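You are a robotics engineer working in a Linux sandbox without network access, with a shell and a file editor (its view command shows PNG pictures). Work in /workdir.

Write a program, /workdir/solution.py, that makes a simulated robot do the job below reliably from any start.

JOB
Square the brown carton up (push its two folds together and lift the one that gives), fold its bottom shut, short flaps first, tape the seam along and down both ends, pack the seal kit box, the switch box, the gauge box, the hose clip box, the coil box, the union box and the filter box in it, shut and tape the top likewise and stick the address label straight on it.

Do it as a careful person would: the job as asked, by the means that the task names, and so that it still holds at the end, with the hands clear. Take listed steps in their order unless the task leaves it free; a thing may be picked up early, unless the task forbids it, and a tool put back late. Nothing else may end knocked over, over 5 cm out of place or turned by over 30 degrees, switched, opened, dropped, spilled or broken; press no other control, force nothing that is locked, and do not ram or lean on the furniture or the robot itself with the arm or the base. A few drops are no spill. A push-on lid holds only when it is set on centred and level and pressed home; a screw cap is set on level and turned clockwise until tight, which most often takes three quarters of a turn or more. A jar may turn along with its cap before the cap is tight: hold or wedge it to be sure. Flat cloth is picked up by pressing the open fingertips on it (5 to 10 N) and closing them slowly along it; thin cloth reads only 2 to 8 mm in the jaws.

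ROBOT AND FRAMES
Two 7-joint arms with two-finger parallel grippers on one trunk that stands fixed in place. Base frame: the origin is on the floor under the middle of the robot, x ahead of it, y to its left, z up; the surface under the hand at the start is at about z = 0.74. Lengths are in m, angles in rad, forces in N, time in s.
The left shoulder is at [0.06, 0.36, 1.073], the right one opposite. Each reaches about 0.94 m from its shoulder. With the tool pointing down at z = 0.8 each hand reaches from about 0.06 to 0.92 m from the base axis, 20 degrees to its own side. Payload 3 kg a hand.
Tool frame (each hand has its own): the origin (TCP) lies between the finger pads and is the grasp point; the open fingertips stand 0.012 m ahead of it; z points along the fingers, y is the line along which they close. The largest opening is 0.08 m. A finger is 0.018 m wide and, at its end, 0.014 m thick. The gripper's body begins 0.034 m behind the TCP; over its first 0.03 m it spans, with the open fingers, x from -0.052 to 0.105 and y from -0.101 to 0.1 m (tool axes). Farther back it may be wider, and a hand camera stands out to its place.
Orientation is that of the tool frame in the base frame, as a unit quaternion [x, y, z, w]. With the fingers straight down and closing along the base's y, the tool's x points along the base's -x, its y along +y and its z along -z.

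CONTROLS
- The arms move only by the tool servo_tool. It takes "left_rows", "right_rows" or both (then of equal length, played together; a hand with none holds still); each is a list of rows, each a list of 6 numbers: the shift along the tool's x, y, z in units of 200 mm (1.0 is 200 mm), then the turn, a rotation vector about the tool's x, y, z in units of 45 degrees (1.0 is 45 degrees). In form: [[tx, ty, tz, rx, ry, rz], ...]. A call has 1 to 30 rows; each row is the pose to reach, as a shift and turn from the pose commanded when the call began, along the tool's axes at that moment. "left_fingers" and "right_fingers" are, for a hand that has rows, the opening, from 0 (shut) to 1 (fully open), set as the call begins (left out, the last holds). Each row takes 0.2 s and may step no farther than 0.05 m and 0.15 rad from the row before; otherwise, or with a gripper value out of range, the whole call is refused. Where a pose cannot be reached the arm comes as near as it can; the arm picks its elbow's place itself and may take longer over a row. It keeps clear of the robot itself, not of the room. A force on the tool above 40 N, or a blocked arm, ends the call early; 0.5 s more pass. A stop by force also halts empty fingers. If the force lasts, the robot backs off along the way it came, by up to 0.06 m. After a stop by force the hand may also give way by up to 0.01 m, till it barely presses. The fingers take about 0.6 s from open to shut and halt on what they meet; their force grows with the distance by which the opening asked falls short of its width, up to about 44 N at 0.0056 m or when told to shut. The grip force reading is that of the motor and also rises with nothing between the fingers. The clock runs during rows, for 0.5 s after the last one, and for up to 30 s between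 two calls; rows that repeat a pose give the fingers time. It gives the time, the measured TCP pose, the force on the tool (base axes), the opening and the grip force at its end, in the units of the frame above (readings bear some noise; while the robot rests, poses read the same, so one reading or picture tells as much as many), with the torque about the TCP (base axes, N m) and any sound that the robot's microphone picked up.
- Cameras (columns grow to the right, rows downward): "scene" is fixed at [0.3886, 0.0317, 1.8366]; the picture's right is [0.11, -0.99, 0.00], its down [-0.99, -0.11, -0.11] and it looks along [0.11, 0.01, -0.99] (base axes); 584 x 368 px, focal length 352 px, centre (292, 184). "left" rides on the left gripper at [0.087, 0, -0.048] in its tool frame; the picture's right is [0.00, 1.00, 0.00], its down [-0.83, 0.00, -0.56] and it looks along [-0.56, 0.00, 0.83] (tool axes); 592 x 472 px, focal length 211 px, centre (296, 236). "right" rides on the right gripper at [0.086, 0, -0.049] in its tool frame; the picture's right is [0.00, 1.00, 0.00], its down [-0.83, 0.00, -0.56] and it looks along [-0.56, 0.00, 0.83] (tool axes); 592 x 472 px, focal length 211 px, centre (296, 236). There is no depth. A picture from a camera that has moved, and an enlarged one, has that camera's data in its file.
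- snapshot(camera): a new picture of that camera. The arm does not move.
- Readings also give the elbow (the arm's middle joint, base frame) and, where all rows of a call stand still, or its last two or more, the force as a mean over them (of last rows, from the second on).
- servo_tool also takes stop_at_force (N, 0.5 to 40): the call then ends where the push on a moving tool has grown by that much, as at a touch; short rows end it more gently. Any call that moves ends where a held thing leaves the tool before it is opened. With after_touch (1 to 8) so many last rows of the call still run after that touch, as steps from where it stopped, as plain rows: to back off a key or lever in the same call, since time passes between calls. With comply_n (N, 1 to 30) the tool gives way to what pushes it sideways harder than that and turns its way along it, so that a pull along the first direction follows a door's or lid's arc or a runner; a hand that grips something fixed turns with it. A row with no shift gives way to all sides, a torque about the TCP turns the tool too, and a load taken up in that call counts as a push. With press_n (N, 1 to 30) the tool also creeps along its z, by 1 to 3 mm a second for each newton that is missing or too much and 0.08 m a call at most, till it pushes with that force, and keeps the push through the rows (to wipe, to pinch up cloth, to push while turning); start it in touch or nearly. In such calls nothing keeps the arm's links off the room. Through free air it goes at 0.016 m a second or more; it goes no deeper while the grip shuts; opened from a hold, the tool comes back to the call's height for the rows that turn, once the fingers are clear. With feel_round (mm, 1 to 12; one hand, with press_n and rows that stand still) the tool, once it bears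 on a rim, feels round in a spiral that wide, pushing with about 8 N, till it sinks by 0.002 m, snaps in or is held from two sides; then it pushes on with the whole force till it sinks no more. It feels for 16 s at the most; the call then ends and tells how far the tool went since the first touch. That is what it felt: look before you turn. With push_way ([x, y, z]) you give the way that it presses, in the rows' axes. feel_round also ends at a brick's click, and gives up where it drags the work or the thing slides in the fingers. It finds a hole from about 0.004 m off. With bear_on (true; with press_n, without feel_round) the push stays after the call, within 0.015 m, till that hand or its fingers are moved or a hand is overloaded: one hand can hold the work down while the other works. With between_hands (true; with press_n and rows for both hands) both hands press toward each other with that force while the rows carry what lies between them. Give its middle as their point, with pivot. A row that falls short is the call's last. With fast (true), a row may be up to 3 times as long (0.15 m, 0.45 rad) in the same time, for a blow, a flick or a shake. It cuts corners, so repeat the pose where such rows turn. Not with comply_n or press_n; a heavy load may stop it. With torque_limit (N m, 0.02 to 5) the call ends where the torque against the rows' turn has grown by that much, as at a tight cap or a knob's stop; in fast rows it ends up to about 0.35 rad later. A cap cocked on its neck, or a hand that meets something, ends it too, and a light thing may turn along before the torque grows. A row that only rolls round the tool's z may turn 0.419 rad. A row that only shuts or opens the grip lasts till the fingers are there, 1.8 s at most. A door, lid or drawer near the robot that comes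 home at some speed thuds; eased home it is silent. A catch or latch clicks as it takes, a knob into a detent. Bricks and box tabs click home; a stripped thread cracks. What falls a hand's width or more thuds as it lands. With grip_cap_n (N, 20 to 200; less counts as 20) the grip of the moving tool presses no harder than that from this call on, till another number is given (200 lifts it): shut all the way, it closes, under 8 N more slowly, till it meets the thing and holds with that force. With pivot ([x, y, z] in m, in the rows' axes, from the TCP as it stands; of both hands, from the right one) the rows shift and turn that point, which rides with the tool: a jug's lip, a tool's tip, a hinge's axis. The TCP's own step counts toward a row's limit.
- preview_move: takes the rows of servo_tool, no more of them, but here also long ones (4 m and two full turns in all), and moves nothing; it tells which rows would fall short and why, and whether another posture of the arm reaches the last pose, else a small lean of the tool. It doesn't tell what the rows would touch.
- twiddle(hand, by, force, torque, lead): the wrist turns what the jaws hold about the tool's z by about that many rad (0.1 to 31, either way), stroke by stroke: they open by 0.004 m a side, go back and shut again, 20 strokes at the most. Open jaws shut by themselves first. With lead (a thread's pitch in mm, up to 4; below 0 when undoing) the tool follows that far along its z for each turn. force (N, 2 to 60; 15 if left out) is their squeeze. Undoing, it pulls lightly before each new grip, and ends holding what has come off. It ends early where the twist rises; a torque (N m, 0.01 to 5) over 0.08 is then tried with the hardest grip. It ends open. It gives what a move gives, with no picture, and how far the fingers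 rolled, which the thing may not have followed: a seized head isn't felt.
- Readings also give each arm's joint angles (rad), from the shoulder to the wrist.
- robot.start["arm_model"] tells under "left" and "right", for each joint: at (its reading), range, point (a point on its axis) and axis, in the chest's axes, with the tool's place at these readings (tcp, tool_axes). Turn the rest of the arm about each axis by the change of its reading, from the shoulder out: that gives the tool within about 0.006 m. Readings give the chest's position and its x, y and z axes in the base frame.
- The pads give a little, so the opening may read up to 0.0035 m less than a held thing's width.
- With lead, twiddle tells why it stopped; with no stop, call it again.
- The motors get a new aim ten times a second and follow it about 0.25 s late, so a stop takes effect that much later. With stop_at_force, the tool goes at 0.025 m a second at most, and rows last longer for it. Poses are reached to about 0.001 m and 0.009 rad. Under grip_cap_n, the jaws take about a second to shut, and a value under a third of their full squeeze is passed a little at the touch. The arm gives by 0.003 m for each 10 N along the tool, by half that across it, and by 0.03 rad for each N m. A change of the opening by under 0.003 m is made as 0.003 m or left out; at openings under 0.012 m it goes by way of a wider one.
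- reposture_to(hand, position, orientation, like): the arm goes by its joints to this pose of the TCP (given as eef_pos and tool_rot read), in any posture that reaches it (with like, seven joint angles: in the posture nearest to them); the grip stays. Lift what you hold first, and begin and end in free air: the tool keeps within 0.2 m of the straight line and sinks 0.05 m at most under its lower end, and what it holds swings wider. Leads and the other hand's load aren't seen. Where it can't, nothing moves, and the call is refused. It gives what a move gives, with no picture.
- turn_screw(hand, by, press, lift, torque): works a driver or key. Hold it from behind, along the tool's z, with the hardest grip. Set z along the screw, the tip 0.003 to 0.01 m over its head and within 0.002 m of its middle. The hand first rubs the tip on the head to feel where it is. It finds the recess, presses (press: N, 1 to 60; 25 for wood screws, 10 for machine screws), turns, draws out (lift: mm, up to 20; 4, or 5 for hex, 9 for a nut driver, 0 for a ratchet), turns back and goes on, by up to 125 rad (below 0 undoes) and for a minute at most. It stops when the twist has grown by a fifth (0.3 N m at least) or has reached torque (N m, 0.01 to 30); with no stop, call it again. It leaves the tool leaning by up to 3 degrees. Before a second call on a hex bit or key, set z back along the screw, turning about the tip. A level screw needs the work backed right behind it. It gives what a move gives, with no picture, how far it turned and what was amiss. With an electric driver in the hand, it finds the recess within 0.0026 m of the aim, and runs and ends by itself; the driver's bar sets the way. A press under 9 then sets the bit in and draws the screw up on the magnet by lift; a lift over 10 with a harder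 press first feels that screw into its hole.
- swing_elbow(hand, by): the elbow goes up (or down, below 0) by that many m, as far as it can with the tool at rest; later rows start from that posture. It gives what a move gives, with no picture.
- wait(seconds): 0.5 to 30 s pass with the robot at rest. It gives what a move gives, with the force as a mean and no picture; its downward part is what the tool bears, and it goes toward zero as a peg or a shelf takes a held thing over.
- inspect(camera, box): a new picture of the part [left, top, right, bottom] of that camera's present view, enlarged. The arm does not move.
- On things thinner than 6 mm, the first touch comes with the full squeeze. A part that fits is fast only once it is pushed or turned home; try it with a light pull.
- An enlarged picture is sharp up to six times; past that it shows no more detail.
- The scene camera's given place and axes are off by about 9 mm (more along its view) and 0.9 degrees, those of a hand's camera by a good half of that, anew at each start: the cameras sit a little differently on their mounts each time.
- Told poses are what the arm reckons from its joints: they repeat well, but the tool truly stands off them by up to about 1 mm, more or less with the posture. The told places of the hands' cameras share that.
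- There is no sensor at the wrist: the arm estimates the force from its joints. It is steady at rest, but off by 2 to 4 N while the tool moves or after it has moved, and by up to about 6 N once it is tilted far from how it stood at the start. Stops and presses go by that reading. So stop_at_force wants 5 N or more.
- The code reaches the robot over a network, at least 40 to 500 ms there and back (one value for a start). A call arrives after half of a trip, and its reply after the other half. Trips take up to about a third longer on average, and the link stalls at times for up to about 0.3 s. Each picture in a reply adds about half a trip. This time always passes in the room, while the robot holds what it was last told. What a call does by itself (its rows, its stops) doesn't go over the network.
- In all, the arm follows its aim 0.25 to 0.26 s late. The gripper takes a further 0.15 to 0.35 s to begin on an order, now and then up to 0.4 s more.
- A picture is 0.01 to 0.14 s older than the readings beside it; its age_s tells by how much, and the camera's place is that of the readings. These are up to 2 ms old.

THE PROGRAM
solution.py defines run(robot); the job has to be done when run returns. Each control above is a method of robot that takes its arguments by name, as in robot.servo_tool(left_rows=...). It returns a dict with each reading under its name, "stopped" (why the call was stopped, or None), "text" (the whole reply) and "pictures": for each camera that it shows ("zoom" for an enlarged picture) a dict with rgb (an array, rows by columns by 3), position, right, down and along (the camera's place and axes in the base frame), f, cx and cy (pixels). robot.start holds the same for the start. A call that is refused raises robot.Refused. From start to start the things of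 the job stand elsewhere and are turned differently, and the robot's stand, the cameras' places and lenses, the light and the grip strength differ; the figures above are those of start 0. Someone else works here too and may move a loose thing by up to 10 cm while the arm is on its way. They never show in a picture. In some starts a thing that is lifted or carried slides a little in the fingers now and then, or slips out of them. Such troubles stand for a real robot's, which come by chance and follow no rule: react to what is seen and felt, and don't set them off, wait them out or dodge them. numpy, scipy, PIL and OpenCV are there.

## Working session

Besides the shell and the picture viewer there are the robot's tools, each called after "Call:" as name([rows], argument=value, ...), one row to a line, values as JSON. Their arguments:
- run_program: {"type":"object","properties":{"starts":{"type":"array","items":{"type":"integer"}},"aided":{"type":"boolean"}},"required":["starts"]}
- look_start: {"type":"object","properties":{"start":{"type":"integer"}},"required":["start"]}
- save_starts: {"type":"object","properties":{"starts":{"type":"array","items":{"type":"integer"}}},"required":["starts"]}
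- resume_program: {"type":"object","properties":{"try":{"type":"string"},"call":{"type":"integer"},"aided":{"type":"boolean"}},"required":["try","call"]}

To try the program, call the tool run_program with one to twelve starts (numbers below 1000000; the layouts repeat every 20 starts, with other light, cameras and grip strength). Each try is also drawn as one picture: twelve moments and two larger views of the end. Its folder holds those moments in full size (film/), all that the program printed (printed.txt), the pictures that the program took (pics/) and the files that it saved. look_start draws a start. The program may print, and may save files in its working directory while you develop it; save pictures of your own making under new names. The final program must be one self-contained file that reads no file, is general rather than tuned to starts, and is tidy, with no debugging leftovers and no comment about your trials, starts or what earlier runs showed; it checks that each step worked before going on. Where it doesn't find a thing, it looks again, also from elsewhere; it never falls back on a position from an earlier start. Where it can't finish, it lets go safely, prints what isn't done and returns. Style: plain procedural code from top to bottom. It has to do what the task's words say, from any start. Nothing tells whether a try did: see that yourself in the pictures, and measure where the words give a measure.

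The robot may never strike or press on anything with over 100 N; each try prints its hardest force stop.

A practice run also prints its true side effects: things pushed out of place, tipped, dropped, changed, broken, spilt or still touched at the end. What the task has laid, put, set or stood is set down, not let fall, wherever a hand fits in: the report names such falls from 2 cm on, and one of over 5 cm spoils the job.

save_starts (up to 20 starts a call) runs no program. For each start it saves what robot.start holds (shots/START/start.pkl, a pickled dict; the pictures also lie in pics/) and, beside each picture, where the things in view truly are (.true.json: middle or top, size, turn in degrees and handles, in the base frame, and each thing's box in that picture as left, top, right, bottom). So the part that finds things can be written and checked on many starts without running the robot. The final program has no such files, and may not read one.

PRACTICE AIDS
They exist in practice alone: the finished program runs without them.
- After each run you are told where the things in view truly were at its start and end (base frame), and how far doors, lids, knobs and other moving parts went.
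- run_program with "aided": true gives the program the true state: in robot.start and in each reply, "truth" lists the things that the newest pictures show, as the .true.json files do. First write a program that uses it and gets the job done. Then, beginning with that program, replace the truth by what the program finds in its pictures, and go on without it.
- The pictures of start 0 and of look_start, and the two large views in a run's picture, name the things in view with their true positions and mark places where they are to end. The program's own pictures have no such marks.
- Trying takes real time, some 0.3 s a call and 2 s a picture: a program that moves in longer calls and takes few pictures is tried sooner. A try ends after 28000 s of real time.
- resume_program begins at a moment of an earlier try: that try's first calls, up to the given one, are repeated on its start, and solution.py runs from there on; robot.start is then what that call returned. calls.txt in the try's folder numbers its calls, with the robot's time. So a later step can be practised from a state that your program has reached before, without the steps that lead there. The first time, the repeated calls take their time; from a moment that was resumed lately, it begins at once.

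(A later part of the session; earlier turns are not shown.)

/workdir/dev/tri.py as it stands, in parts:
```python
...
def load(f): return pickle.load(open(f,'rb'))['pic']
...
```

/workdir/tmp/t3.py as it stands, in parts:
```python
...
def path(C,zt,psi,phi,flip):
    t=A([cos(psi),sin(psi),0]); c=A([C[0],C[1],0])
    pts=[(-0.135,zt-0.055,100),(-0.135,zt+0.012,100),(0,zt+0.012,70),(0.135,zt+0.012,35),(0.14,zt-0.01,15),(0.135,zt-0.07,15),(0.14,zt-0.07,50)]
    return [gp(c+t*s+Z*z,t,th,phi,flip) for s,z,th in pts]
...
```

```bash
cd /workdir; cat src/e_job.py; cat dev/hooks.py dev/log.py dev/build.py dev/tour.py dev/mont.py dev/o.py dev/layouts.py
```

```text
# ---------------------------------------------------------------- the work place

def spot(yaw, left=0.0):
    return ground(state["spot"][0], state["spot"][1] + left, yaw)


def choose_spot():
    """The work place: well on the table, clear of the tape gun, and where both arms reach well."""
    state["spot"] = (float(np.clip(state["edge"] + 0.12, 0.48, 0.54)),
                     float(np.clip(state["gun"][1, 3] + 0.33, -0.18, -0.1)))


# ---------------------------------------------------------------- boxes

def grasp_width(name, box, grasp):
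    return float(np.abs(box[:3, :2].T @ grasp[:3, 1]) @ BOXES[name]["size"][:2])


def finger_gap(width):
    return min(0.08, width + 0.018)


def best_grasp(name, box, grasps, blocks):
    """Of the grasps that the left arm reaches, the one with most room round the hand; None if none has any."""
    rated = []
    for index, grasp in enumerate(grasps):
        gap = finger_gap(grasp_width(name, box, grasp))
        room = clearance(np.vstack([carry(raised(grasp, height), hand_points(gap)) for height in (0, 0.05)]), blocks)
        if room > 0.002:
            slack = plan_posture("left", [raised(grasp, 0.2), grasp])[0]
            if slack > 0.05:
                rated.append((min(room, 0.012) + 0.02 * min(slack, 0.3) - 0.001 * grasp[0, 0] - 0.03 * grasp[2, 2], -index))
    return grasps[-max(rated)[1]] if rated else None


def other_boxes(name):
    return [box_block(other, box) for other, box in state["boxes"].items() if other != name]


def any_grasps(name, box):
    size = BOXES[name]["size"]
    return [box @ turn(Z, yaw) @ shift(0, 0, TABLE + size[2] - 0.004) @ turn(Y, lean) @ down(0, 0, 0)
            for yaw in (0, 180, 90, 270) if yaw % 180 == 0 or size[0] < 0.065 for lean in (0, 15, 28)]


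def pick_box(name, grasps_for, blocks):
    """Take a box, looking at it once more from close above. Gives its pose and the grasp."""
    box = state["boxes"][name]
    grasp = best_grasp(name, box, grasps_for(name, box), blocks)
    if grasp is None:
        raise Failed(f"no room to grasp the {name}")
    offset, width = np.linalg.inv(box) @ grasp, grasp_width(name, box, grasp)
    travel("left", raised(grasp, TABLE + 0.265 - grasp[2, 3]), grasp)
    go("left", raised(grasp, 0.075), grip=finger_gap(width))
    box = confirm_box(name)
    grasp = box @ offset
    go("left", raised(grasp, 0.03), step=0.02)
    if go("left", grasp, step=0.005, touch=12):
        raise Failed(f"the fingers came down on something at the {name}")
    set_grip("left", 0)
    if not -0.006 < opening("left") - width < 0.003:
        raise Failed(f"the fingers did not close on the {name}")
    return box, grasp


def free_place(name):
    """A place on the table to the left of the work, as far as can be from the other boxes."""
    others = np.array([box[:2, 3] for other, box in state["boxes"].items() if other != name] + [[9, 9]])
    places = [(x, y) for x in np.arange(state["edge"] + 0.06, state["leaflet"] - 0.13, 0.015)
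              for y in np.arange(state["spot"][1] + 0.27, state["side"] - 0.06, 0.015)]
    return max(places, key=lambda place: min(np.linalg.norm(others - place, axis=1).min(), 0.11)
               - 0.03 * np.hypot(place[0] - 0.5, place[1] - 0.25))


def move_aside(name, blocks):
    box, grasp = pick_box(name, any_grasps, blocks + other_boxes(name))
    x, y = free_place(name)
    goal = shift(x - box[0, 3], y - box[1, 3], 0.001) @ grasp
    go("left", raised(grasp, 0.02), raised(grasp, 0.06), raised(goal, 0.06), raised(goal, 0.012), goal,
       step=[0.012, 0.02, 0.03, 0.02, 0.004])
    set_grip("left", finger_gap(opening("left")))
    go("left", raised(goal, 0.2), step=0.03)
    state["boxes"][name] = shift(x - box[0, 3], y - box[1, 3], 0) @ box


def in_the_way(name):
    """Whether a box lies where the carton is to be worked on, or where it could not be taken later."""
    box, flat = state["boxes"][name], state["carton"]
    low = [TABLE + 0.01]
    sleeve, finger = grid_points(0.137, 0.125, low, 15), grid_points(0.012, 0.012, low) + 0.133 * Y
    swept = [carry(blend(flat, spot(0), part), np.vstack([sleeve, finger])) for part in steps(0, 1, 10)]
    swept += [carry(spot(yaw), grid_points(0.135, 0.1, low, 15)) for yaw in range(0, 180, 20)]
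    if clearance(np.vstack([carry(flat, finger)] + swept), [box_block(name, box)]) < 0.004:
        return True
    later = [box_block(other, state["boxes"][other]) for other in list(BOXES)[list(BOXES).index(name) + 1:]]
    return best_grasp(name, box, box_grasps(name, box), fixed_blocks() + later + [carton_block(spot(PACKING_YAW), 0.19)]) is None


def clear_space():
    for name in BOXES:
        if in_the_way(name):
            carry_out(f"move the {name} aside", lambda: move_aside(name, fixed_blocks()),
                      lambda: see_box(name) and not in_the_way(name))


def pack_box(name):
    place_carton(spot(PACKING_YAW), TOP_RIM)
    blocks = fixed_blocks() + [carton_block(state["carton"], 0.19)]
    box = state["boxes"][name]
    if best_grasp(name, box, box_grasps(name, box), blocks + other_boxes(name)) is None:
        move_aside(name, blocks)
    box, grasp = pick_box(name, box_grasps, blocks + other_boxes(name))
    stow_box(name, box, grasp, state["carton"], blocks + other_boxes(name))


def is_packed(name):
    if see_inside(name):
        del state["boxes"][name]
        return True
    if not see_box(name):
        raise Failed(f"the {name} is nowhere to be seen")
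    return False


# ---------------------------------------------------------------- the job

def back_off():
    """Let go and lift both hands clear of the work."""
    for hand in HANDS:
        pose = state["aim"][hand]
        if pose[2, 3] < TABLE + 0.35:
            set_grip(hand, min(0.08, opening(hand) + 0.015))
            back = pose @ shift(0, 0, -0.025)
            go(hand, back, raised(back, max(0, TABLE + 0.35 - back[2, 3])), step=[0.008, 0.025])
        park(hand)


def carry_out(task, step, done):
    """Do a step, and again if need be, till the cameras show that it worked."""
    for _ in range(4):
        try:
            step()
        except Failed as failure:
            print(f"While trying to {task}: {failure}.")
            back_off()
        if done():
            return
    raise Failed(f"could not {task}")


def stands_at(goal):
    carton = state["carton"]
    return apart(carton, goal)[0] < 0.025 and abs(wrap(yaw_of(carton) - yaw_of(goal), 180)) < 7


def place_carton(goal, rim):
    """Bring the standing carton to a pose: by a long flap while they stand up, else between the hands."""
    def step():
        carton = state["carton"] @ turn(Z, 180 * round(wrap(yaw_of(goal) - yaw_of(state["carton"])) / 180))
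        (swivel if max(state["long"]) < 20 else shift_carton)(carton, goal, rim)

    if not stands_at(goal):
        carry_out("bring the carton into place", step, lambda: see_carton({state["lie"]: goal}) and stands_at(goal))
    state["carton"] = state["carton"] @ turn(Z, 180 * round(wrap(yaw_of(goal) - yaw_of(state["carton"])) / 180))


def work_at(task, goal, rim, action, done):
    """Do something to the standing carton at a given pose, and look at the outcome."""
    def step():
        place_carton(goal, rim)
        action(state["carton"])

    carry_out(task, step, lambda: see_carton({state["lie"]: state["carton"]}) and done())


def square_carton():
    carry_out("square the carton up", lambda: square_up(state["carton"], min(state["rack"], 78), spot(0)),
              lambda: see_carton({"lying": spot(0)}) and abs(state["rack"] - 90) < 8)


def stand_carton():
    carry_out("stand the carton bottom up", lambda: stand_up(state["carton"], spot(0)),
              lambda: see_carton({"bottom up": spot(90), "lying": spot(0)}) == "bottom up")


def shut_bottom():
    def fold_long(carton):
        if max(state["long"]) < 15:
            crease_short_flaps(carton)
        fold_long_flaps(carton, BOTTOM_RIM)

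    work_at("fold the short bottom flaps", spot(90), BOTTOM_RIM,
            lambda carton: fold_short_flaps(carton, BOTTOM_RIM, 3), lambda: min(state["short"]) > 35)
    work_at("fold the long bottom flaps", spot(TAPING_YAW), BOTTOM_RIM, fold_long, lambda: min(state["long"]) > 35)


def tape_seam(end, goal, rim):
    def tape(carton):
        run_tape(carton, rim)

    work_at(f"tape the {end}", goal, rim, tape, lambda: min(state["long"]) > 80 and see_tape(rim))


def tape_bottom():
    tape_seam("bottom", spot(TAPING_YAW), BOTTOM_RIM)


def turn_over():
    def step():
        place_carton(spot(0), BOTTOM_RIM)
        turn_on_end(state["carton"], spot(0))

    carry_out("tip the carton on its end", step,
              lambda: see_carton({"on end": spot(0), "bottom up": spot(0)}) == "on end")
    carry_out("stand the carton upright", lambda: turn_upright(state["carton"], spot(PACKING_YAW)),
              lambda: see_carton({"upright": spot(PACKING_YAW), "on end": spot(0)}) == "upright")


def pack_boxes():
    for name in BOXES:
        carry_out(f"pack the {name}", lambda: pack_box(name), lambda: is_packed(name))


def top_spot(yaw):
    return ground(state["spot"][0], -0.07, yaw)


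def shut_top():
    work_at("fold the short top flaps", top_spot(-90), TOP_RIM,
            lambda carton: fold_short_flaps(carton, TOP_RIM, 15), lambda: min(state["short"]) > 35)
    work_at("fold the long top flaps", top_spot(TAPING_YAW), TOP_RIM, fold_top_long_flaps, lambda: min(state["long"]) > 30)


def tape_top():
    tape_seam("top", top_spot(TAPING_YAW), TOP_RIM)


def stick_label():
    def step():
        place_carton(top_spot(LABEL_YAW), TOP_RIM)
        lay_label(state["carton"])

    carry_out("stick the label on", step, lambda: see_carton({"upright": state["carton"]}) and see_label_on_carton())
    press_label(state["label"])


STAGES = [
    ("looking the table over", survey),
    ("making room", clear_space),
    ("squaring the carton up", square_carton),
    ("standing it bottom up", stand_carton),
    ("folding the bottom shut", shut_bottom),
    ("taping the bottom", tape_bottom),
    ("turning the carton over", turn_over),
    ("packing the boxes", pack_boxes),
    ("folding the top shut", shut_top),
    ("taping the top", tape_top),
    ("sticking the label on", stick_label),
]


def run(robot):
    begin(robot)
    for index, (_, stage) in enumerate(STAGES):
        try:
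            stage()
        except Failed as failure:
            print(f"Stopped: {failure}. Not done: {', '.join(name for name, _ in STAGES[index:])}.")
            return
    print("The carton is packed, taped and labelled.")


# ================= DEV truth hooks
def look(*cams, tag):
    DEV['tag'] = tag; DEV['k'] += 1; DEV['T'] = {}
    for c in cams: call('snapshot', camera=c)
    return DEV['T']

def truth_carton(T, guess):
    w = {n[13:].split()[0]: np.array(v['centre']) for n, v in T.items() if n.endswith('wall')}
    if 'brown carton' in T: w['front'] = np.array(T['brown carton']['centre'])
    rack = [v['now'] if 'back' in n else 180 - v['now'] for n, v in T.items() if n.endswith('wall')]
    rack = 180 - rack[0] if rack else 90
    now = {n[13:]: v['now'] for n, v in T.items() if n.endswith('flap')}
    if 'back' in w:
        ax = T['brown carton back wall']['axis']
        if abs(ax[2]) < 0.3 and abs(w['back'][2] - 0.745 - 0.17 * sin(rack)) < 0.012:
            yaw = wrap(np.degrees(np.arctan2(ax[1], ax[0])), 180)
            return 'lying', ground(*w['back'][:2], yaw) @ shift(0, 0.17 * cos(rack), 0), rack, [0], [0]
    i = T.get('brown carton inside')
    if i and abs(i['top'][2] - 0.828) < 0.003 and 'back' not in w and len(w) < 2:
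        return 'lying', ground(*i['top'][:2], wrap(i['yaw'] + 90, 180)) @ shift(0.045, 0, 0), 2, [0], [0]
    pairs = [(a, b) for a, b in (('left', 'right'), ('front', 'back')) if a in w and b in w]
    if not pairs: return None
    a, b = pairs[0]; c = (w[a] + w[b]) / 2; d = w[a] - w[b]
    lie = 'bottom up' if c[2] > 0.87 else 'on end' if c[2] > 0.84 else 'upright' if c[2] < 0.81 else 'other'
    if lie == 'on end':
        if 'front' not in w or 'back' not in w: return None
        d = w['front'] - w['back']; yaw = wrap(np.degrees(np.arctan2(d[1], d[0])) + 90, 180)
    else:
        yaw = np.degrees(np.arctan2(d[1], d[0])) + (90 if a == 'front' else 0)
        yaw += (rack - 90) * 0
    yaw = guess + wrap(yaw - guess, 180)
    end = 'bottom' if lie == 'bottom up' else 'top'
    short = [v for n, v in now.items() if end in n and n.split()[0] in ('left', 'right')] or [-1]
    long = [v for n, v in now.items() if end in n and n.split()[0] in ('front', 'back')] or [-1]
    return lie, ground(*c[:2], yaw), rack, short, long

def see_carton(guesses):
    park()
    T = look('left', 'right', 'scene', tag='carton')
    got = truth_carton(T, yaw_of(next(iter(guesses.values()))))
    if got is None: raise Failed('truth has no carton')
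    state['lie'], state['carton'], state['rack'], state['short'], state['long'] = got
    print('   seen', state['lie'], state['carton'][:2, 3], 'yaw %.1f rack %.1f' % (yaw_of(state['carton']), state['rack']), 'short', state['short'], 'long', state['long'], 't=%.0f' % state['reply']['t'])
    return state['lie']

def confirm_carton(*hands):
    T = look(*hands, 'scene', tag='confirm')
    got = truth_carton(T, yaw_of(state['carton']))
    if got and apart(got[1], state['carton'])[0] > 0.008: raise Failed('the carton has been moved')

def take_boxes(T):
    for n in BOXES:
        if n in T and n in state['boxes']:
            state['boxes'][n] = ground(*T[n]['centre'][:2], T[n]['yaw'])
            if T[n]['tilt'] > 5: print('   TILTED', T[n])

def take_others(T):
    if 'blue tape gun' in T: state['gun'] = ground(*T['blue tape gun']['handles'][0][:2], T['blue tape gun']['yaw'])
    if 'address label' in T: state['label'] = ground(*T['address label']['centre'][:2], wrap(T['address label']['yaw'] + 90, 180))

def survey():
    high = {'left': down(0.42, 0.24, TABLE + 0.44), 'right': down(0.44, -0.34, TABLE + 0.44)}
    for h in HANDS: travel(h, high[h])
    T = look('left', 'right', 'scene', tag='survey')
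    T = {**{t['name']: t for t in state['robot'].start['truth']}, **T}
    state['boxes'] = {n: None for n in BOXES}; take_boxes(T); take_others(T)
    state['lie'], state['carton'], state['rack'], state['short'], state['long'] = truth_carton(T, 0)
    dx = state['gun'][0, 3] - 0.487; dy = state['gun'][1, 3] + 0.478
    state['gun home'] = state['gun']; state['feeder'] = state['label']
    state.update(edge=0.38 + dx, leaflet=0.82 + dx, side=0.55 + dy)
    choose_spot(); print('   spot', state['spot'], 'offset', round(dx, 3), round(dy, 3))
    middle = state['carton'] @ shift(0, -0.085, 0)
    for h in HANDS:
        for yaw, z in ((50, 0.36), (-40, 0.28), (-130, 0.36)):
            travel(h, ground(*middle[:2, 3], yaw) @ down(-0.06, 0, TABLE + z))
            look(h, tag='calib')
        travel(h, high[h])

def see_box(name):
    park()
    T = look('left', 'right', 'scene', tag='box'); take_boxes(T)
    return name in T

def confirm_box(name):
    old = state['boxes'][name]
    T = look('left', tag='near' + name.split()[0]); take_boxes(T)
    new = state['boxes'][name]
    if name not in T or apart(old, new)[0] > 0.02: raise Failed(f'the {name} has been moved')
    period = 180 if BOXES[name]['size'][0] - BOXES[name]['size'][1] > 0.003 else 90
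    return ground(*new[:2, 3], yaw_of(old) + wrap(yaw_of(new) - yaw_of(old), period))

def see_inside(name):
    T = look('left', 'right', 'scene', tag='inside' + name.split()[0])
    got = truth_carton(T, yaw_of(state['carton']))
    if got: state['carton'] = got[1]
    if name not in T: return False
    p = carry(np.linalg.inv(state['carton']), T[name]['centre'])
    print('   %s at' % name, p, 'yaw %.0f tilt %.0f' % (wrap(T[name]['yaw'] - yaw_of(state['carton']), 180), T[name]['tilt']), 'carton', state['carton'][:2, 3], '%.1f' % yaw_of(state['carton']), 't=%.0f' % state['reply']['t'])
    return abs(p[0]) < 0.12 and abs(p[1]) < 0.085

def see_gun(): take_others(look('right', tag='gun'))
def confirm_gun():
    old = state['gun']; take_others(look('right', tag='neargun'))
    if apart(old, state['gun'])[0] > 0.02: raise Failed('the gun has been moved')
def see_label():
    travel('right', state['label'] @ down(-0.08, 0, TABLE + 0.25))
    take_others(look('right', tag='label'))
def confirm_label(): take_others(look('right', tag='nearlabel'))
def see_tape(rim): return True
def see_label_on_carton():
    take_others(DEV['T']); print('   label', DEV['T'].get('address label'), carry(np.linalg.inv(state['carton']), state['label'][:3, 3]))
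    p = carry(np.linalg.inv(state['carton']), state['label'][:3, 3])
    L = DEV['T'].get('address label')
    return bool(L) and abs(L['centre'][2] - 0.847) < 0.01 and abs(p[0]) < 0.1 and abs(p[1]) < 0.08


# ================= DEV logging
import pickle, base64, traceback
DEV = dict(n=0, k=0, T={}, stage='')
np.set_printoptions(precision=3, suppress=True, linewidth=200)
_call = call
def call(control, **a):
    DEV['n'] += 1
    try:
        r = _call(control, **a)
    except Failed:
        DEV['n'] -= 1
        print('      REFUSED', control, a.get('hand'), np.round(a.get('position', [0]), 3))
        raise
    snd = [v for k, v in r.items() if 'sound' in k and v]
    if r.get('stopped') or snd:
        print('      call %d t=%.0f %s: %s %s' % (DEV['n'], r['t'], control, (r['stopped'] or '')[:150], snd or ''), 'L', r['left_eef_pos'], r['left_ft_force'], 'R', r['right_eef_pos'], r['right_ft_force'])
    if 'fell short' in r['text'] or 'falls short' in r['text']:
        print('      call %d' % DEV['n'], [l for l in r['text'].split('\n') if 'short' in l][:2])
    for h in HANDS:
        f = np.linalg.norm(r.get(h + '_ft_force', 0))
        if f > 27: print('      call %d force %s %.0f at' % (DEV['n'], h, f), r[h + '_eef_pos'])
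    if r.get('pictures'):
        for cam, pic in r['pictures'].items():
            d = {k: v for k, v in pic.items() if k != 'rgb'}
            src = a.get('camera')
            d.update(png=cv2.imencode('.png', pic['rgb'][..., ::-1])[1], truth=r.get('truth'), cam=src, zoom=cam == 'zoom', tag=DEV.get('tag'), stage=DEV['stage'], k=DEV['k'],
                     hands={h: pose_of(h) for h in HANDS}, gaps={h: opening(h) for h in HANDS}, t=state['reply']['t'], n=DEV['n'])
            pickle.dump(d, open('v%03d_%s_%s.pkl' % (DEV['n'], DEV.get('tag'), src), 'wb'))
        DEV['T'].update({t['name']: t for t in r.get('truth') or []})
    return r

def _wrap_stage(i, name, fn):
    def stage():
        if i < DEV.get('from', 0): return
        if i > DEV.get('upto', 99): raise SystemExit
        DEV['stage'] = i
        print('== stage %d %s: call %d t=%.0f' % (i, name, DEV['n'], state['reply']['t']))
        pickle.dump(dict(n=DEV['n'], state={k: v for k, v in state.items() if k not in ('robot', 'reply')}), open('state%d.pkl' % i, 'wb'))
        fn()
    return name, stage
STAGES[:] = [_wrap_stage(i, *s) for i, s in enumerate(STAGES)]
_begin = begin
def begin(robot):
    if RESUME:
        saved = pickle.loads(base64.b64decode(RESUME[1]))
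        state.update(saved['state'], robot=robot, reply=robot.start)
        state.setdefault('gun home', state['gun']); state.setdefault('feeder', state['label'])
        DEV.update(n=saved['n']); DEV['from'] = RESUME[0]
    else:
        _begin(robot)
    DEV['upto'] = UPTO
_run = run
def run(robot):
    try: _run(robot)
    except SystemExit: pass
    print('== end: call %d t=%.0f' % (DEV['n'], state['reply']['t']))
"""build.py [final] [truth] [from=RUN:STAGE] [upto=N]"""
import sys,base64,glob,os
a=sys.argv[1:]; opt=dict(x.split('=') for x in a if '=' in x)
R=lambda f:open('/workdir/'+f).read()
parts=['src/a_base.py','src/b_const.py','src/c_steps.py']+(['dev/hooks.py'] if 'truth' in a else ['src/d_vision.py'])+['src/e_job.py']
s=''.join(map(R,parts))
if 'final' not in a:
    res=None
    if 'from' in opt:
        run,st=opt['from'].split(':'); f=glob.glob('/workdir/runs/%s_*/state%s.pkl'%(run,st))[0]
        import pickle; print('resume',os.path.basename(os.path.dirname(f)),'call',pickle.load(open(f,'rb'))['n'])
        res=(int(st),base64.b64encode(open(f,'rb').read()).decode())
    s+='\nRESUME=%r\nUPTO=%s\n'%(res,opt.get('upto',99))+R('dev/log.py')
    if 'extra' in opt: s+=R('dev/'+opt['extra']+'.py')
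open('/workdir/solution.py','w').write(s); compile(s,'solution.py','exec')

def peek(h, cam, target, name, half=0.07):
    al = unit(np.array(target) - cam); best = None
    for roll in range(0, 360, 45):
        C = tool(cam, al, (turn(al, roll)[:3, :3] @ unit(np.cross(al, Z + [0.01, 0, 0]))))
        mount = tool([0.0865, 0, -0.0485], [-0.56, 0, 0.83], X)
        P = C @ np.linalg.inv(mount)
        low = carry(P, hand_points(0.08))
        if clearance(low, fixed_blocks() + [carton_block(state['carton'], 0.19 if state['lie'] == 'bottom up' else 0.11)]) < 0.04: continue
        r, q = plan_posture(h, [P])
        if q is not None and (best is None or r - 0.3 * P[2, 2] > best[0]): best = (r - 0.3 * P[2, 2], P)
    if best is None: return print('no peek', name)
    try: travel(h, best[1])
    except Failed as e: return print('peek', e)
    DEV['tag'] = name; w = 211 * half / np.linalg.norm(np.array(target) - cam)
    call('inspect', camera=h, box=[int(296 - w * 1.25), int(236 - w), int(296 + w * 1.25), int(236 + w)])
    park(h)

def tour(tag):
    c = state['carton']; top = (BOTTOM_RIM if state['lie'] == 'bottom up' else TOP_RIM)
    peek('left', carry(c, [0.2, 0.2, top + 0.13]), carry(c, [0.123, 0, top - 0.03]), tag + 'far')
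    peek('right', carry(c, [-0.26, -0.17, top + 0.12]), carry(c, [-0.123, 0, top - 0.03]), tag + 'near')
    peek('left', carry(c, [-0.03, 0.05, top + 0.3]), carry(c, [0, 0, top]), tag + 'top', 0.13)

_press = press_label
def press_label(l):
    _press(l); see_carton({'upright': state['carton']}); see_label_on_carton(); tour('end')

_move = move
def move(paths, **k):
    try: return _move(paths, **k)
    finally:
        if DEV['stage'] == 10 and 'right' in paths:
            r = state['reply']; print('     ', DEV['n'], r['right_eef_pos'], r['right_ft_force'], r['right_gripper_width'], r['right_joint angles'], r['right_elbow'])
import sys
from PIL import Image, ImageDraw
# usage: mont.py out cols [r] [sN] files...
out=sys.argv[1]; cols=int(sys.argv[2]); fs=sys.argv[3:]
rotate=False; sc=1.0
if fs[0]=='r': rotate=True; fs=fs[1:]
if fs[0].startswith('s') and fs[0][1:].replace('.','').isdigit(): sc=float(fs[0][1:]); fs=fs[1:]
ims=[Image.open(f).convert('RGB') for f in fs]
if rotate: ims=[i.rotate(180) for i in ims]
if sc!=1: ims=[i.resize((int(i.width*sc),int(i.height*sc)),Image.LANCZOS) for i in ims]
w=max(i.width for i in ims); h=max(i.height for i in ims)
W=Image.new('RGB',(w*cols,h*((len(ims)+cols-1)//cols)))
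for k,i in enumerate(ims):
    W.paste(i,((k%cols)*w,(k//cols)*h))
    d=ImageDraw.Draw(W); t='/'.join(fs[k].split('/')[-2:]).replace('.png','')
    d.rectangle([(k%cols)*w,(k//cols)*h,(k%cols)*w+6*len(t)+4,(k//cols)*h+12],fill='black'); d.text(((k%cols)*w+2,(k//cols)*h),t,fill='yellow')
W.save(out); print(W.size)
import pickle,types,time,sys,json,glob
for f in ('a_base','b_const','c_steps'): exec(open('/workdir/src/%s.py'%f).read())
exec(open('/workdir/dev/hooks.py').read()); exec(open('/workdir/src/e_job.py').read())
np.set_printoptions(precision=2,suppress=True,linewidth=170)
begin(types.SimpleNamespace(start=pickle.load(open('/workdir/shots/6/start.pkl','rb'))))
# kinematic dry run: follow every move with the local IK
Q={h:np.array(state['reply'][h+'_joint angles']) for h in HANDS}; LOW={}
def note(h,r,tag):
    if r<LOW.get(h,(9,))[0]: LOW[h]=(round(float(r),2),tag,Q[h].copy())
def move(paths,step=0.045,grip=None,touch=None):
    for h,path in paths.items():
        for k,P in enumerate(path):
            a=state['aim'][h]; d,an=apart(a,P)
            for part in steps(0,1,1+int(max(d/0.06,an/0.25))):
                Q[h],r=solve_arm(h,blend(a,P,part),Q[h],5,0.1); note(h,r,tuple(np.round(P[:3,3],2).tolist()))
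            state['aim'][h]=P
    return False
def travel(h,*path,wrist_over=False):
    r,q=plan_posture(h,path,wrist_over)
    if q is None: print('  NO POSTURE',h,path[0][:3,3]); return
    Q[h]=q; state['aim'][h]=path[0]
def call(*a,**k): pass
def pose_of(h): return state['aim'][h]
def confirm_carton(*h): pass
def rep(tag):
    print(tag,*['%s %s'%(h[0],v) for h,v in sorted(LOW.items())]); LOW.clear()
import json,glob,numpy as np,cv2
def things(k):
    T={}
    for f in glob.glob('shots/%d/pics/*.true.json'%k):
        for t in json.load(open(f))['things']: T[t['name']]=t
    return T
if __name__=='__main__':
  tiles=[]
  for k in range(20):
    T=things(k); im=np.full((300,440,3),255,np.uint8)
    P=lambda x,y:(int((0.6-y)*330),int((1.05-x)*330))
    def rect(c,s,yaw,col,fill=False):
        a=np.radians(yaw);u=np.array([np.cos(a),np.sin(a)]);v=np.array([-u[1],u[0]])
        pts=np.array([P(*(np.array(c[:2])+i*u*s[0]/2+j*v*s[1]/2)) for i,j in[(1,1),(1,-1),(-1,-1),(-1,1)]])
        cv2.fillPoly(im,[pts],col) if fill else cv2.polylines(im,[pts],True,col,1)
    for x in np.arange(0.2,1.05,0.1): cv2.line(im,P(x,0.6),P(x,-0.75),(225,225,225) if abs(x-.5)>.01 else (150,150,150))
    for y in np.arange(-0.7,0.61,0.1): cv2.line(im,P(0.1,y),P(1.05,y),(225,225,225) if abs(y)>.01 else (150,150,150))
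    c=T.get('brown carton')
    if c:
        a=np.radians(c['yaw']);u=np.array([np.cos(a),np.sin(a)])
        rect(np.array(c['centre'][:2])+0.085*u,[0.41,0.27],c['yaw'],(60,120,180))
    for n,t in T.items():
        if n.endswith('box'): rect(t['centre'],t['size'],t['yaw'],(0,140,0),True)
        if n in('address label','label feeder'): rect(t['centre'],t['size'],t['yaw'],(0,0,0))
        if 'gun' in n: rect(t['centre'],t['size'],t['yaw'],(200,0,0))
    cv2.putText(im,str(k),(5,20),0,0.7,(0,0,255),2); tiles.append(im)
    print(k,c and (c['centre'][:2],c['yaw']),[(n[:5],T[n]['centre'][:2],T[n]['yaw']) for n in ('address label','blue tape gun') if n in T],sum(n.endswith('box') for n in T),[n for n in T if not n.endswith('box') and 'carton' not in n and n not in('address label','blue tape gun','label feeder')])
  cv2.imwrite('/tmp/m.png',np.vstack([np.hstack(tiles[i:i+4]) for i in range(0,20,4)]))
```

```bash
cd /workdir; ls runs | tail -8; ls runs/068_start6; cat runs/068_start6/printed.txt | tail -30; cat > dev/pv.py <<'EOF'
"""pv.py out cols scale pkl... : montage of logged pictures"""
import sys,pickle,cv2,numpy as np,os
out,cols,sc=sys.argv[1],int(sys.argv[2]),float(sys.argv[3]); ims=[]
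for f in sys.argv[4:]:
    d=pickle.load(open(f,'rb')); im=cv2.imdecode(d['png'],1)
    im=cv2.resize(im,None,fx=sc,fy=sc,interpolation=cv2.INTER_AREA if sc<1 else cv2.INTER_CUBIC)
    cv2.putText(im,f.split('/')[-2]+' '+os.path.basename(f)[:-4],(3,13),0,0.42,(0,255,255),1); ims.append(im)
w=max(i.shape[1] for i in ims);h=max(i.shape[0] for i in ims)
W=np.zeros((h*((len(ims)+cols-1)//cols),w*cols,3),np.uint8)
for k,i in enumerate(ims): W[(k//cols)*h:(k//cols)*h+i.shape[0],(k%cols)*w:(k%cols)*w+i.shape[1]]=i
cv2.imwrite(out,W); print(W.shape)
EOF
python3 dev/pv.py /tmp/m.png 3 0.9 runs/068_start6/v*_end*.pkl
```

```text
061_start6
062_start6
063_start6
064_start6
065_start6
066_start6
067_start6
068_start6
calls.txt
film
film.png
pics
printed.txt
solution.py
state10.pkl
v417_confirm_left.pkl
v418_confirm_right.pkl
v419_confirm_scene.pkl
v427_carton_left.pkl
v428_carton_right.pkl
v429_carton_scene.pkl
v431_label_right.pkl
v435_nearlabel_right.pkl
v446_carton_left.pkl
v447_carton_right.pkl
v448_carton_scene.pkl
v458_carton_left.pkl
v459_carton_right.pkl
v460_carton_scene.pkl
v462_endfar_left.pkl
v465_endnear_right.pkl
v468_endtop_left.pkl
== stage 10 sticking the label on: call 414 t=891
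      420 [0.5697, -0.1493, 0.824] [9.2, -10.2, -0.9] 0.0602 [0.058, 0.934, 0.002, 1.571, 0.955, 1.777, 0.602] [0.363, -0.342, 1.195]
      421 [0.5692, -0.1491, 0.8435] [7.9, -6.0, -5.1] 0.0599 [0.058, 0.89, 0.002, 1.595, 0.955, 1.789, 0.623] [0.357, -0.343, 1.208]
      422 [0.4739, -0.1678, 0.8431] [0.1, -9.1, -1.6] 0.0599 [0.017, 0.421, 0.019, 2.546, 1.824, 1.342, 0.26] [0.2638, -0.355, 1.3279]
      423 [0.4629, -0.2015, 0.8245] [0.4, 1.9, 2.0] 0.0599 [-0.035, 0.475, -0.028, 2.543, 1.735, 1.391, 0.216] [0.2781, -0.37, 1.3161]
      424 [0.4523, -0.2449, 0.9939] [0.6, 1.4, -0.1] 0.0599 [-0.096, -0.117, -0.096, 2.737, 1.524, 1.382, 0.623] [0.1041, -0.372, 1.3959]
   seen upright [ 0.5   -0.069] yaw -14.0 rack 88.5 short [89.8, 89.8] long [90.1, 90.1] t=918
      436 [0.7467, -0.2997, 0.8415] [-0.5, 4.1, 1.6] 0.0498 [-0.246, 0.702, 0.304, 1.772, -2.581, 0.223, 0.866] [0.322, -0.4, 1.264]
      437 [0.7468, -0.2997, 0.8407] [-0.1, 3.8, 2.4] 0.0003 [-0.25, 0.703, 0.309, 1.772, -2.587, 0.227, 0.869] [0.322, -0.401, 1.263]
      438 [0.7459, -0.2997, 0.9509] [2.2, 4.9, 0.6] 0.0003 [-0.101, 0.48, 0.103, 1.808, -2.285, 0.031, 0.672] [0.2789, -0.3741, 1.315]
      439 [0.5014, -0.1149, 0.9754] [-0.1, 3.4, 0.8] 0.0003 [0.349, -0.08, 0.178, 2.525, -0.883, 0.45, -0.044] [0.1071, -0.3271, 1.3939]
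      440 [0.4583, -0.1036, 0.8769] [-0.2, 2.0, 2.0] 0.0003 [0.367, 0.117, 0.197, 2.545, -1.347, 0.403, 0.476] [0.163, -0.3029, 1.3768]
      441 [0.4581, -0.1036, 0.8771] [-0.6, 2.6, 2.0] 0.0302 [0.367, 0.115, 0.197, 2.545, -1.347, 0.403, 0.476] [0.163, -0.3031, 1.3781]
      442 [0.4187, -0.094, 1.0244] [0.4, 4.2, 2.3] 0.0302 [0.576, -0.347, 0.145, 2.658, -0.681, 0.621, -0.093] [0.028, -0.3671, 1.3979]
   seen upright [ 0.5   -0.069] yaw -14.0 rack 88.6 short [89.7, 89.7] long [90.0, 90.0] t=966
   label {'name': 'address label', 'centre': [0.494, -0.112, 0.845], 'size': [0.076, 0.114, 0.0], 'yaw': -104.0, 'tilt': 0, 'foot_top_z': [0.845, 0.845]} [ 0.005 -0.044  0.   ]
      450 [0.5386, -0.1232, 0.872] [0.3, 0.6, 3.1] 0.0353 [0.463, 0.278, -0.002, 2.281, 0.002, 0.586, 0.702] [0.209, -0.2859, 1.354]
      451 [0.5391, -0.1229, 0.8697] [0.5, 0.7, 1.3] 0.0353 [0.463, 0.284, -0.002, 2.278, 0.002, 0.581, 0.703] [0.2101, -0.2851, 1.3532]
      452 [0.5209, -0.1183, 0.8688] [-1.0, -1.4, 0.6] 0.0353 [0.476, 0.255, 0.005, 2.328, -0.002, 0.56, 0.73] [0.2009, -0.286, 1.3579]
      453 [0.4936, -0.1112, 0.8695] [-0.9, 2.1, 0.9] 0.0353 [0.501, 0.208, 0.019, 2.4, -0.007, 0.536, 0.77] [0.187, -0.289, 1.365]
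      454 [0.4667, -0.1048, 0.8691] [-0.1, 2.9, 0.6] 0.0353 [0.524, 0.164, 0.035, 2.468, -0.01, 0.511, 0.812] [0.174, -0.2912, 1.3709]
      455 [0.4496, -0.101, 0.8691] [-0.1, 1.2, 0.8] 0.0353 [0.538, 0.138, 0.049, 2.508, -0.012, 0.497, 0.84] [0.1649, -0.2931, 1.3749]
      456 [0.4493, -0.1009, 1.0071] [0.8, 2.7, 1.0] 0.0353 [0.527, -0.155, 0.059, 2.424, 0.012, 0.874, 0.824] [0.0858, -0.3389, 1.3981]
   seen upright [ 0.5   -0.069] yaw -14.0 rack 88.6 short [89.7, 89.7] long [90.0, 90.0] t=988
   label {'name': 'address label', 'centre': [0.494, -0.112, 0.845], 'size': [0.076, 0.114, 0.0], 'yaw': -104.0, 'tilt': 0, 'foot_top_z': [0.845, 0.845]} [ 0.005 -0.044  0.   ]
The carton is packed, taped and labelled.
== end: call 469 t=1015
(425, 1599, 3)
```

View /tmp/m.png

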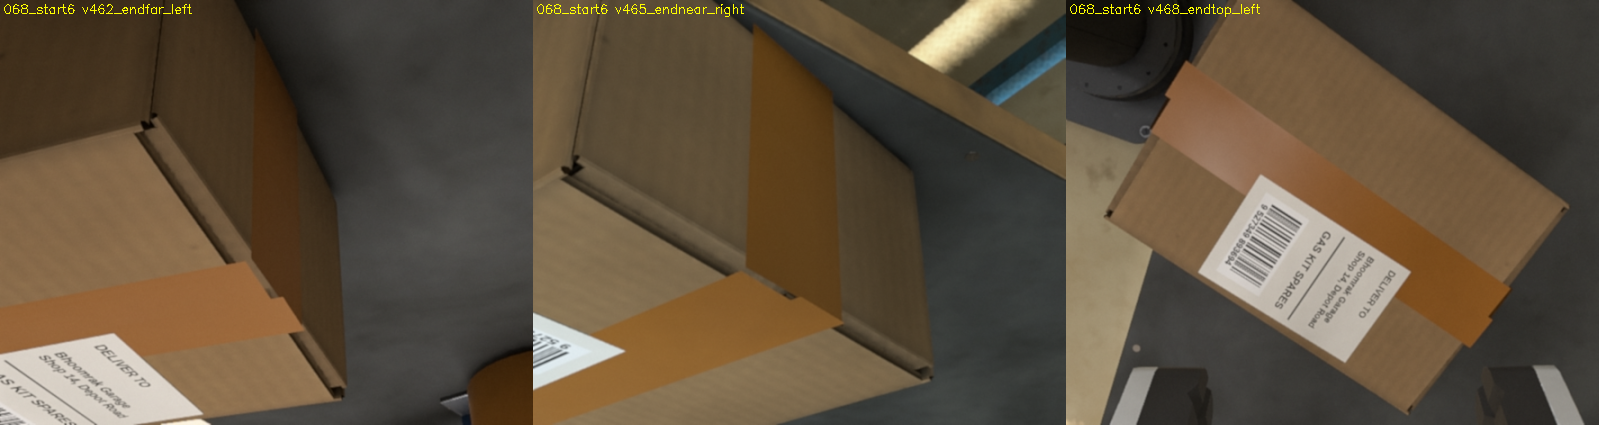

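```bash
cd /workdir; ls runs/065_start6/*.pkl | xargs -n1 basename | tr '\n' ' '; python3 dev/pv.py /tmp/m.png 3 0.9 runs/065_start6/v*_survey_*.pkl runs/065_start6/v*_calib_*.pkl
```

```text
state0.pkl state1.pkl state2.pkl state3.pkl state4.pkl state5.pkl state6.pkl state7.pkl state8.pkl state9.pkl v003_survey_left.pkl v004_survey_right.pkl v005_survey_scene.pkl v007_calib_left.pkl v009_calib_left.pkl v011_calib_left.pkl v014_calib_right.pkl v016_calib_right.pkl v018_calib_right.pkl v023_confirm_left.pkl v024_confirm_right.pkl v025_confirm_scene.pkl v037_carton_left.pkl v038_carton_right.pkl v039_carton_scene.pkl v042_confirm_left.pkl v043_confirm_right.pkl v044_confirm_scene.pkl v052_carton_left.pkl v053_carton_right.pkl v054_carton_scene.pkl v064_carton_left.pkl v065_carton_right.pkl v066_carton_scene.pkl v068_confirm_right.pkl v069_confirm_scene.pkl v076_carton_left.pkl v077_carton_right.pkl v078_carton_scene.pkl v093_carton_left.pkl v094_carton_right.pkl v095_carton_scene.pkl v097_gun_right.pkl v099_neargun_right.pkl v125_carton_left.pkl v126_carton_right.pkl v127_carton_scene.pkl v130_confirm_left.pkl v131_confirm_right.pkl v132_confirm_scene.pkl v140_carton_left.pkl v141_carton_right.pkl v142_carton_scene.pkl v145_confirm_left.pkl v146_confirm_right.pkl v147_confirm_scene.pkl v155_carton_left.pkl v156_carton_right.pkl v157_carton_scene.pkl v160_confirm_left.pkl v161_confirm_right.pkl v162_confirm_scene.pkl v170_carton_left.pkl v171_carton_right.pkl v172_carton_scene.pkl v175_nearseal_left.pkl v186_insideseal_left.pkl v187_insideseal_right.pkl v188_insideseal_scene.pkl v191_nearswitch_left.pkl v209_insideswitch_left.pkl v210_insideswitch_right.pkl v211_insideswitch_scene.pkl v214_neargauge_left.pkl v232_insidegauge_left.pkl v233_insidegauge_right.pkl v234_insidegauge_scene.pkl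 v237_nearhose_left.pkl v245_insidehose_left.pkl v246_insidehose_right.pkl v247_insidehose_scene.pkl v248_box_left.pkl v249_box_right.pkl v250_box_scene.pkl v253_nearhose_left.pkl v264_insidehose_left.pkl v265_insidehose_right.pkl v266_insidehose_scene.pkl v269_nearcoil_left.pkl v279_insidecoil_left.pkl v280_insidecoil_right.pkl v281_insidecoil_scene.pkl v284_nearunion_left.pkl v292_insideunion_left.pkl v293_insideunion_right.pkl v294_insideunion_scene.pkl v295_box_left.pkl v296_box_right.pkl v297_box_scene.pkl v300_nearunion_left.pkl v310_insideunion_left.pkl v311_insideunion_right.pkl v312_insideunion_scene.pkl v315_nearfilter_left.pkl v325_insidefilter_left.pkl v326_insidefilter_right.pkl v327_insidefilter_scene.pkl v329_confirm_right.pkl v330_confirm_scene.pkl v337_carton_left.pkl v338_carton_right.pkl v339_carton_scene.pkl v349_carton_left.pkl v350_carton_right.pkl v351_carton_scene.pkl v353_confirm_right.pkl v354_confirm_scene.pkl v361_carton_left.pkl v362_carton_right.pkl v363_carton_scene.pkl v378_carton_left.pkl v379_carton_right.pkl v380_carton_scene.pkl v382_gun_right.pkl v384_neargun_right.pkl v397_carton_left.pkl v398_carton_right.pkl v399_carton_scene.pkl v422_carton_left.pkl v423_carton_right.pkl v424_carton_scene.pkl v426_gun_right.pkl v428_neargun_right.pkl v435_carton_left.pkl v436_carton_right.pkl v437_carton_scene.pkl v439_gun_right.pkl v441_neargun_right.pkl v448_carton_left.pkl v449_carton_right.pkl v450_carton_scene.pkl (1275, 1599, 3)
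```

View /tmp/m.png

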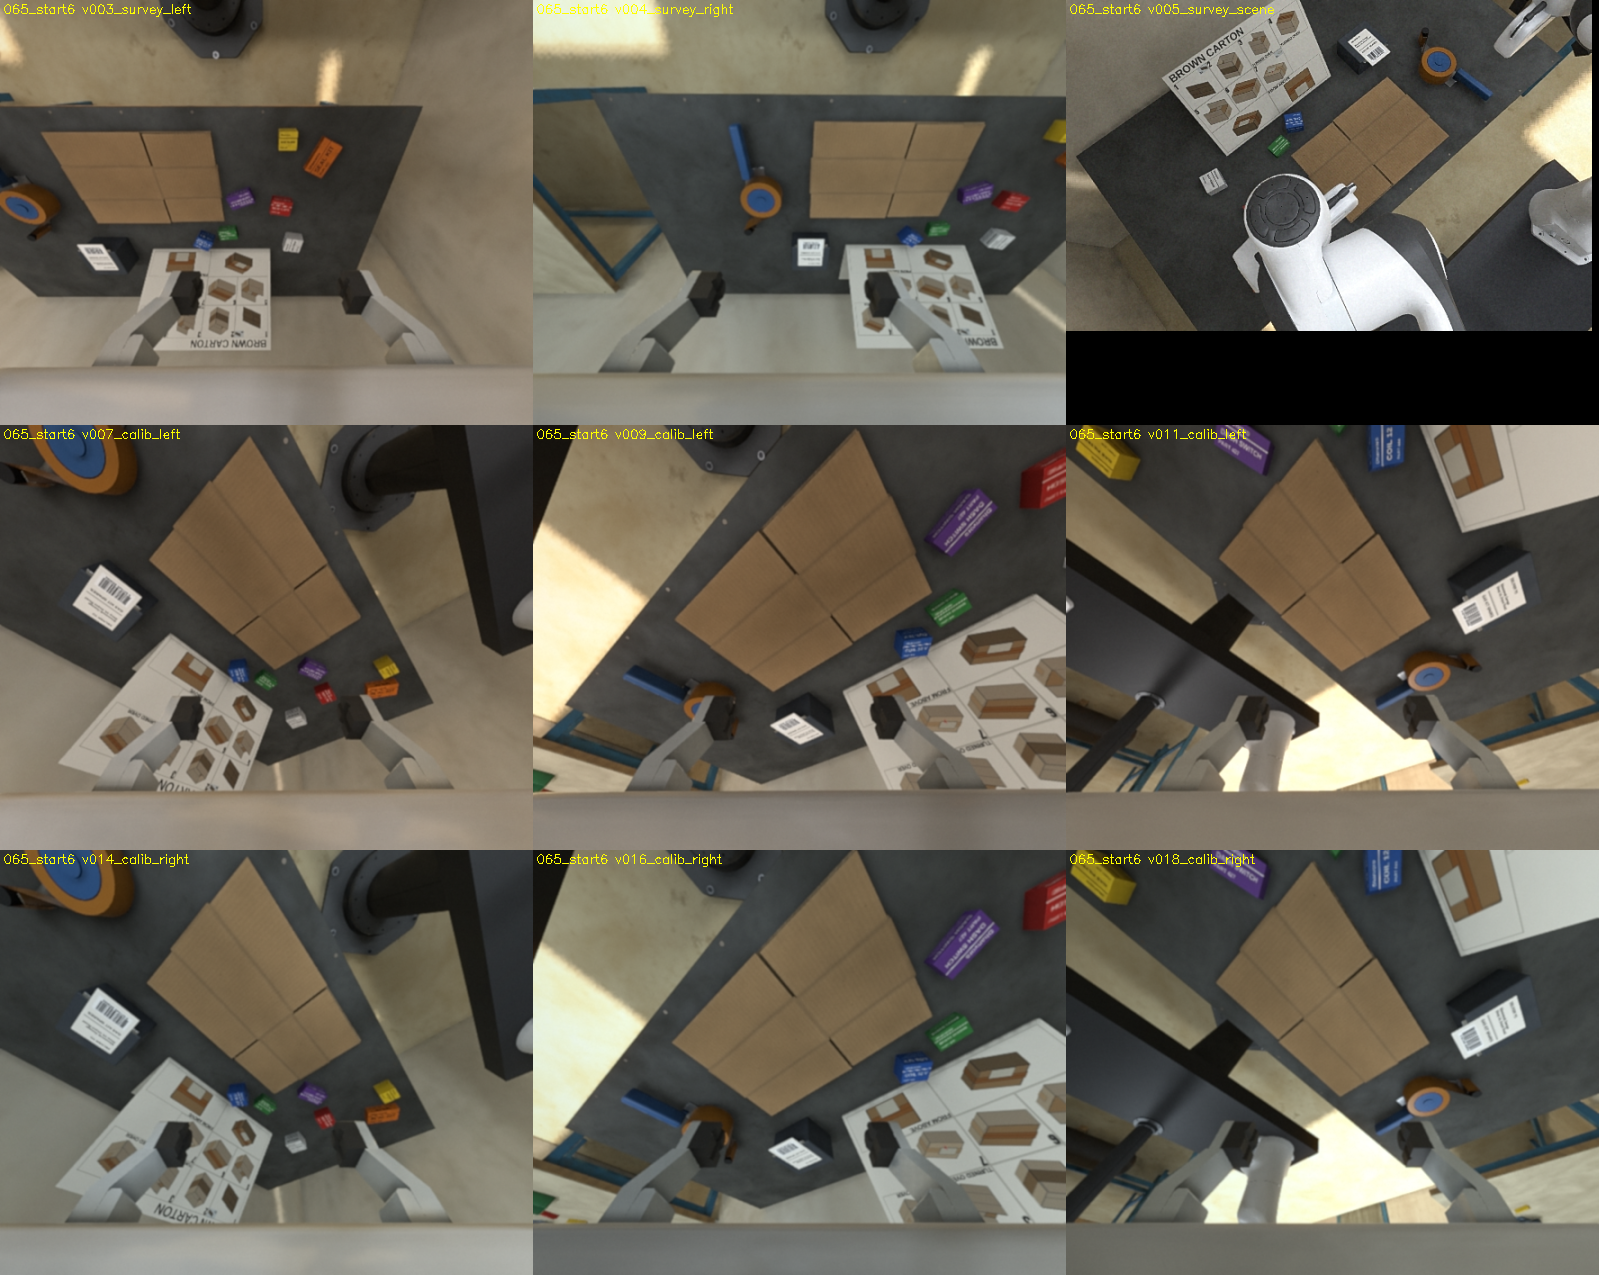

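```bash
cd /workdir; R=runs/065_start6; python3 dev/pv.py /tmp/m.png 4 0.7 $R/v037_* $R/v038_* $R/v052_* $R/v053_* $R/v064_* $R/v065_* $R/v093_* $R/v094_* $R/v125_* $R/v126_* $R/v155_* $R/v156_* $R/v170_* $R/v171_* $R/v349_* $R/v350_* $R/v378_* $R/v379_* $R/v325_* $R/v326_*
```

```text
(1650, 1656, 3)
```

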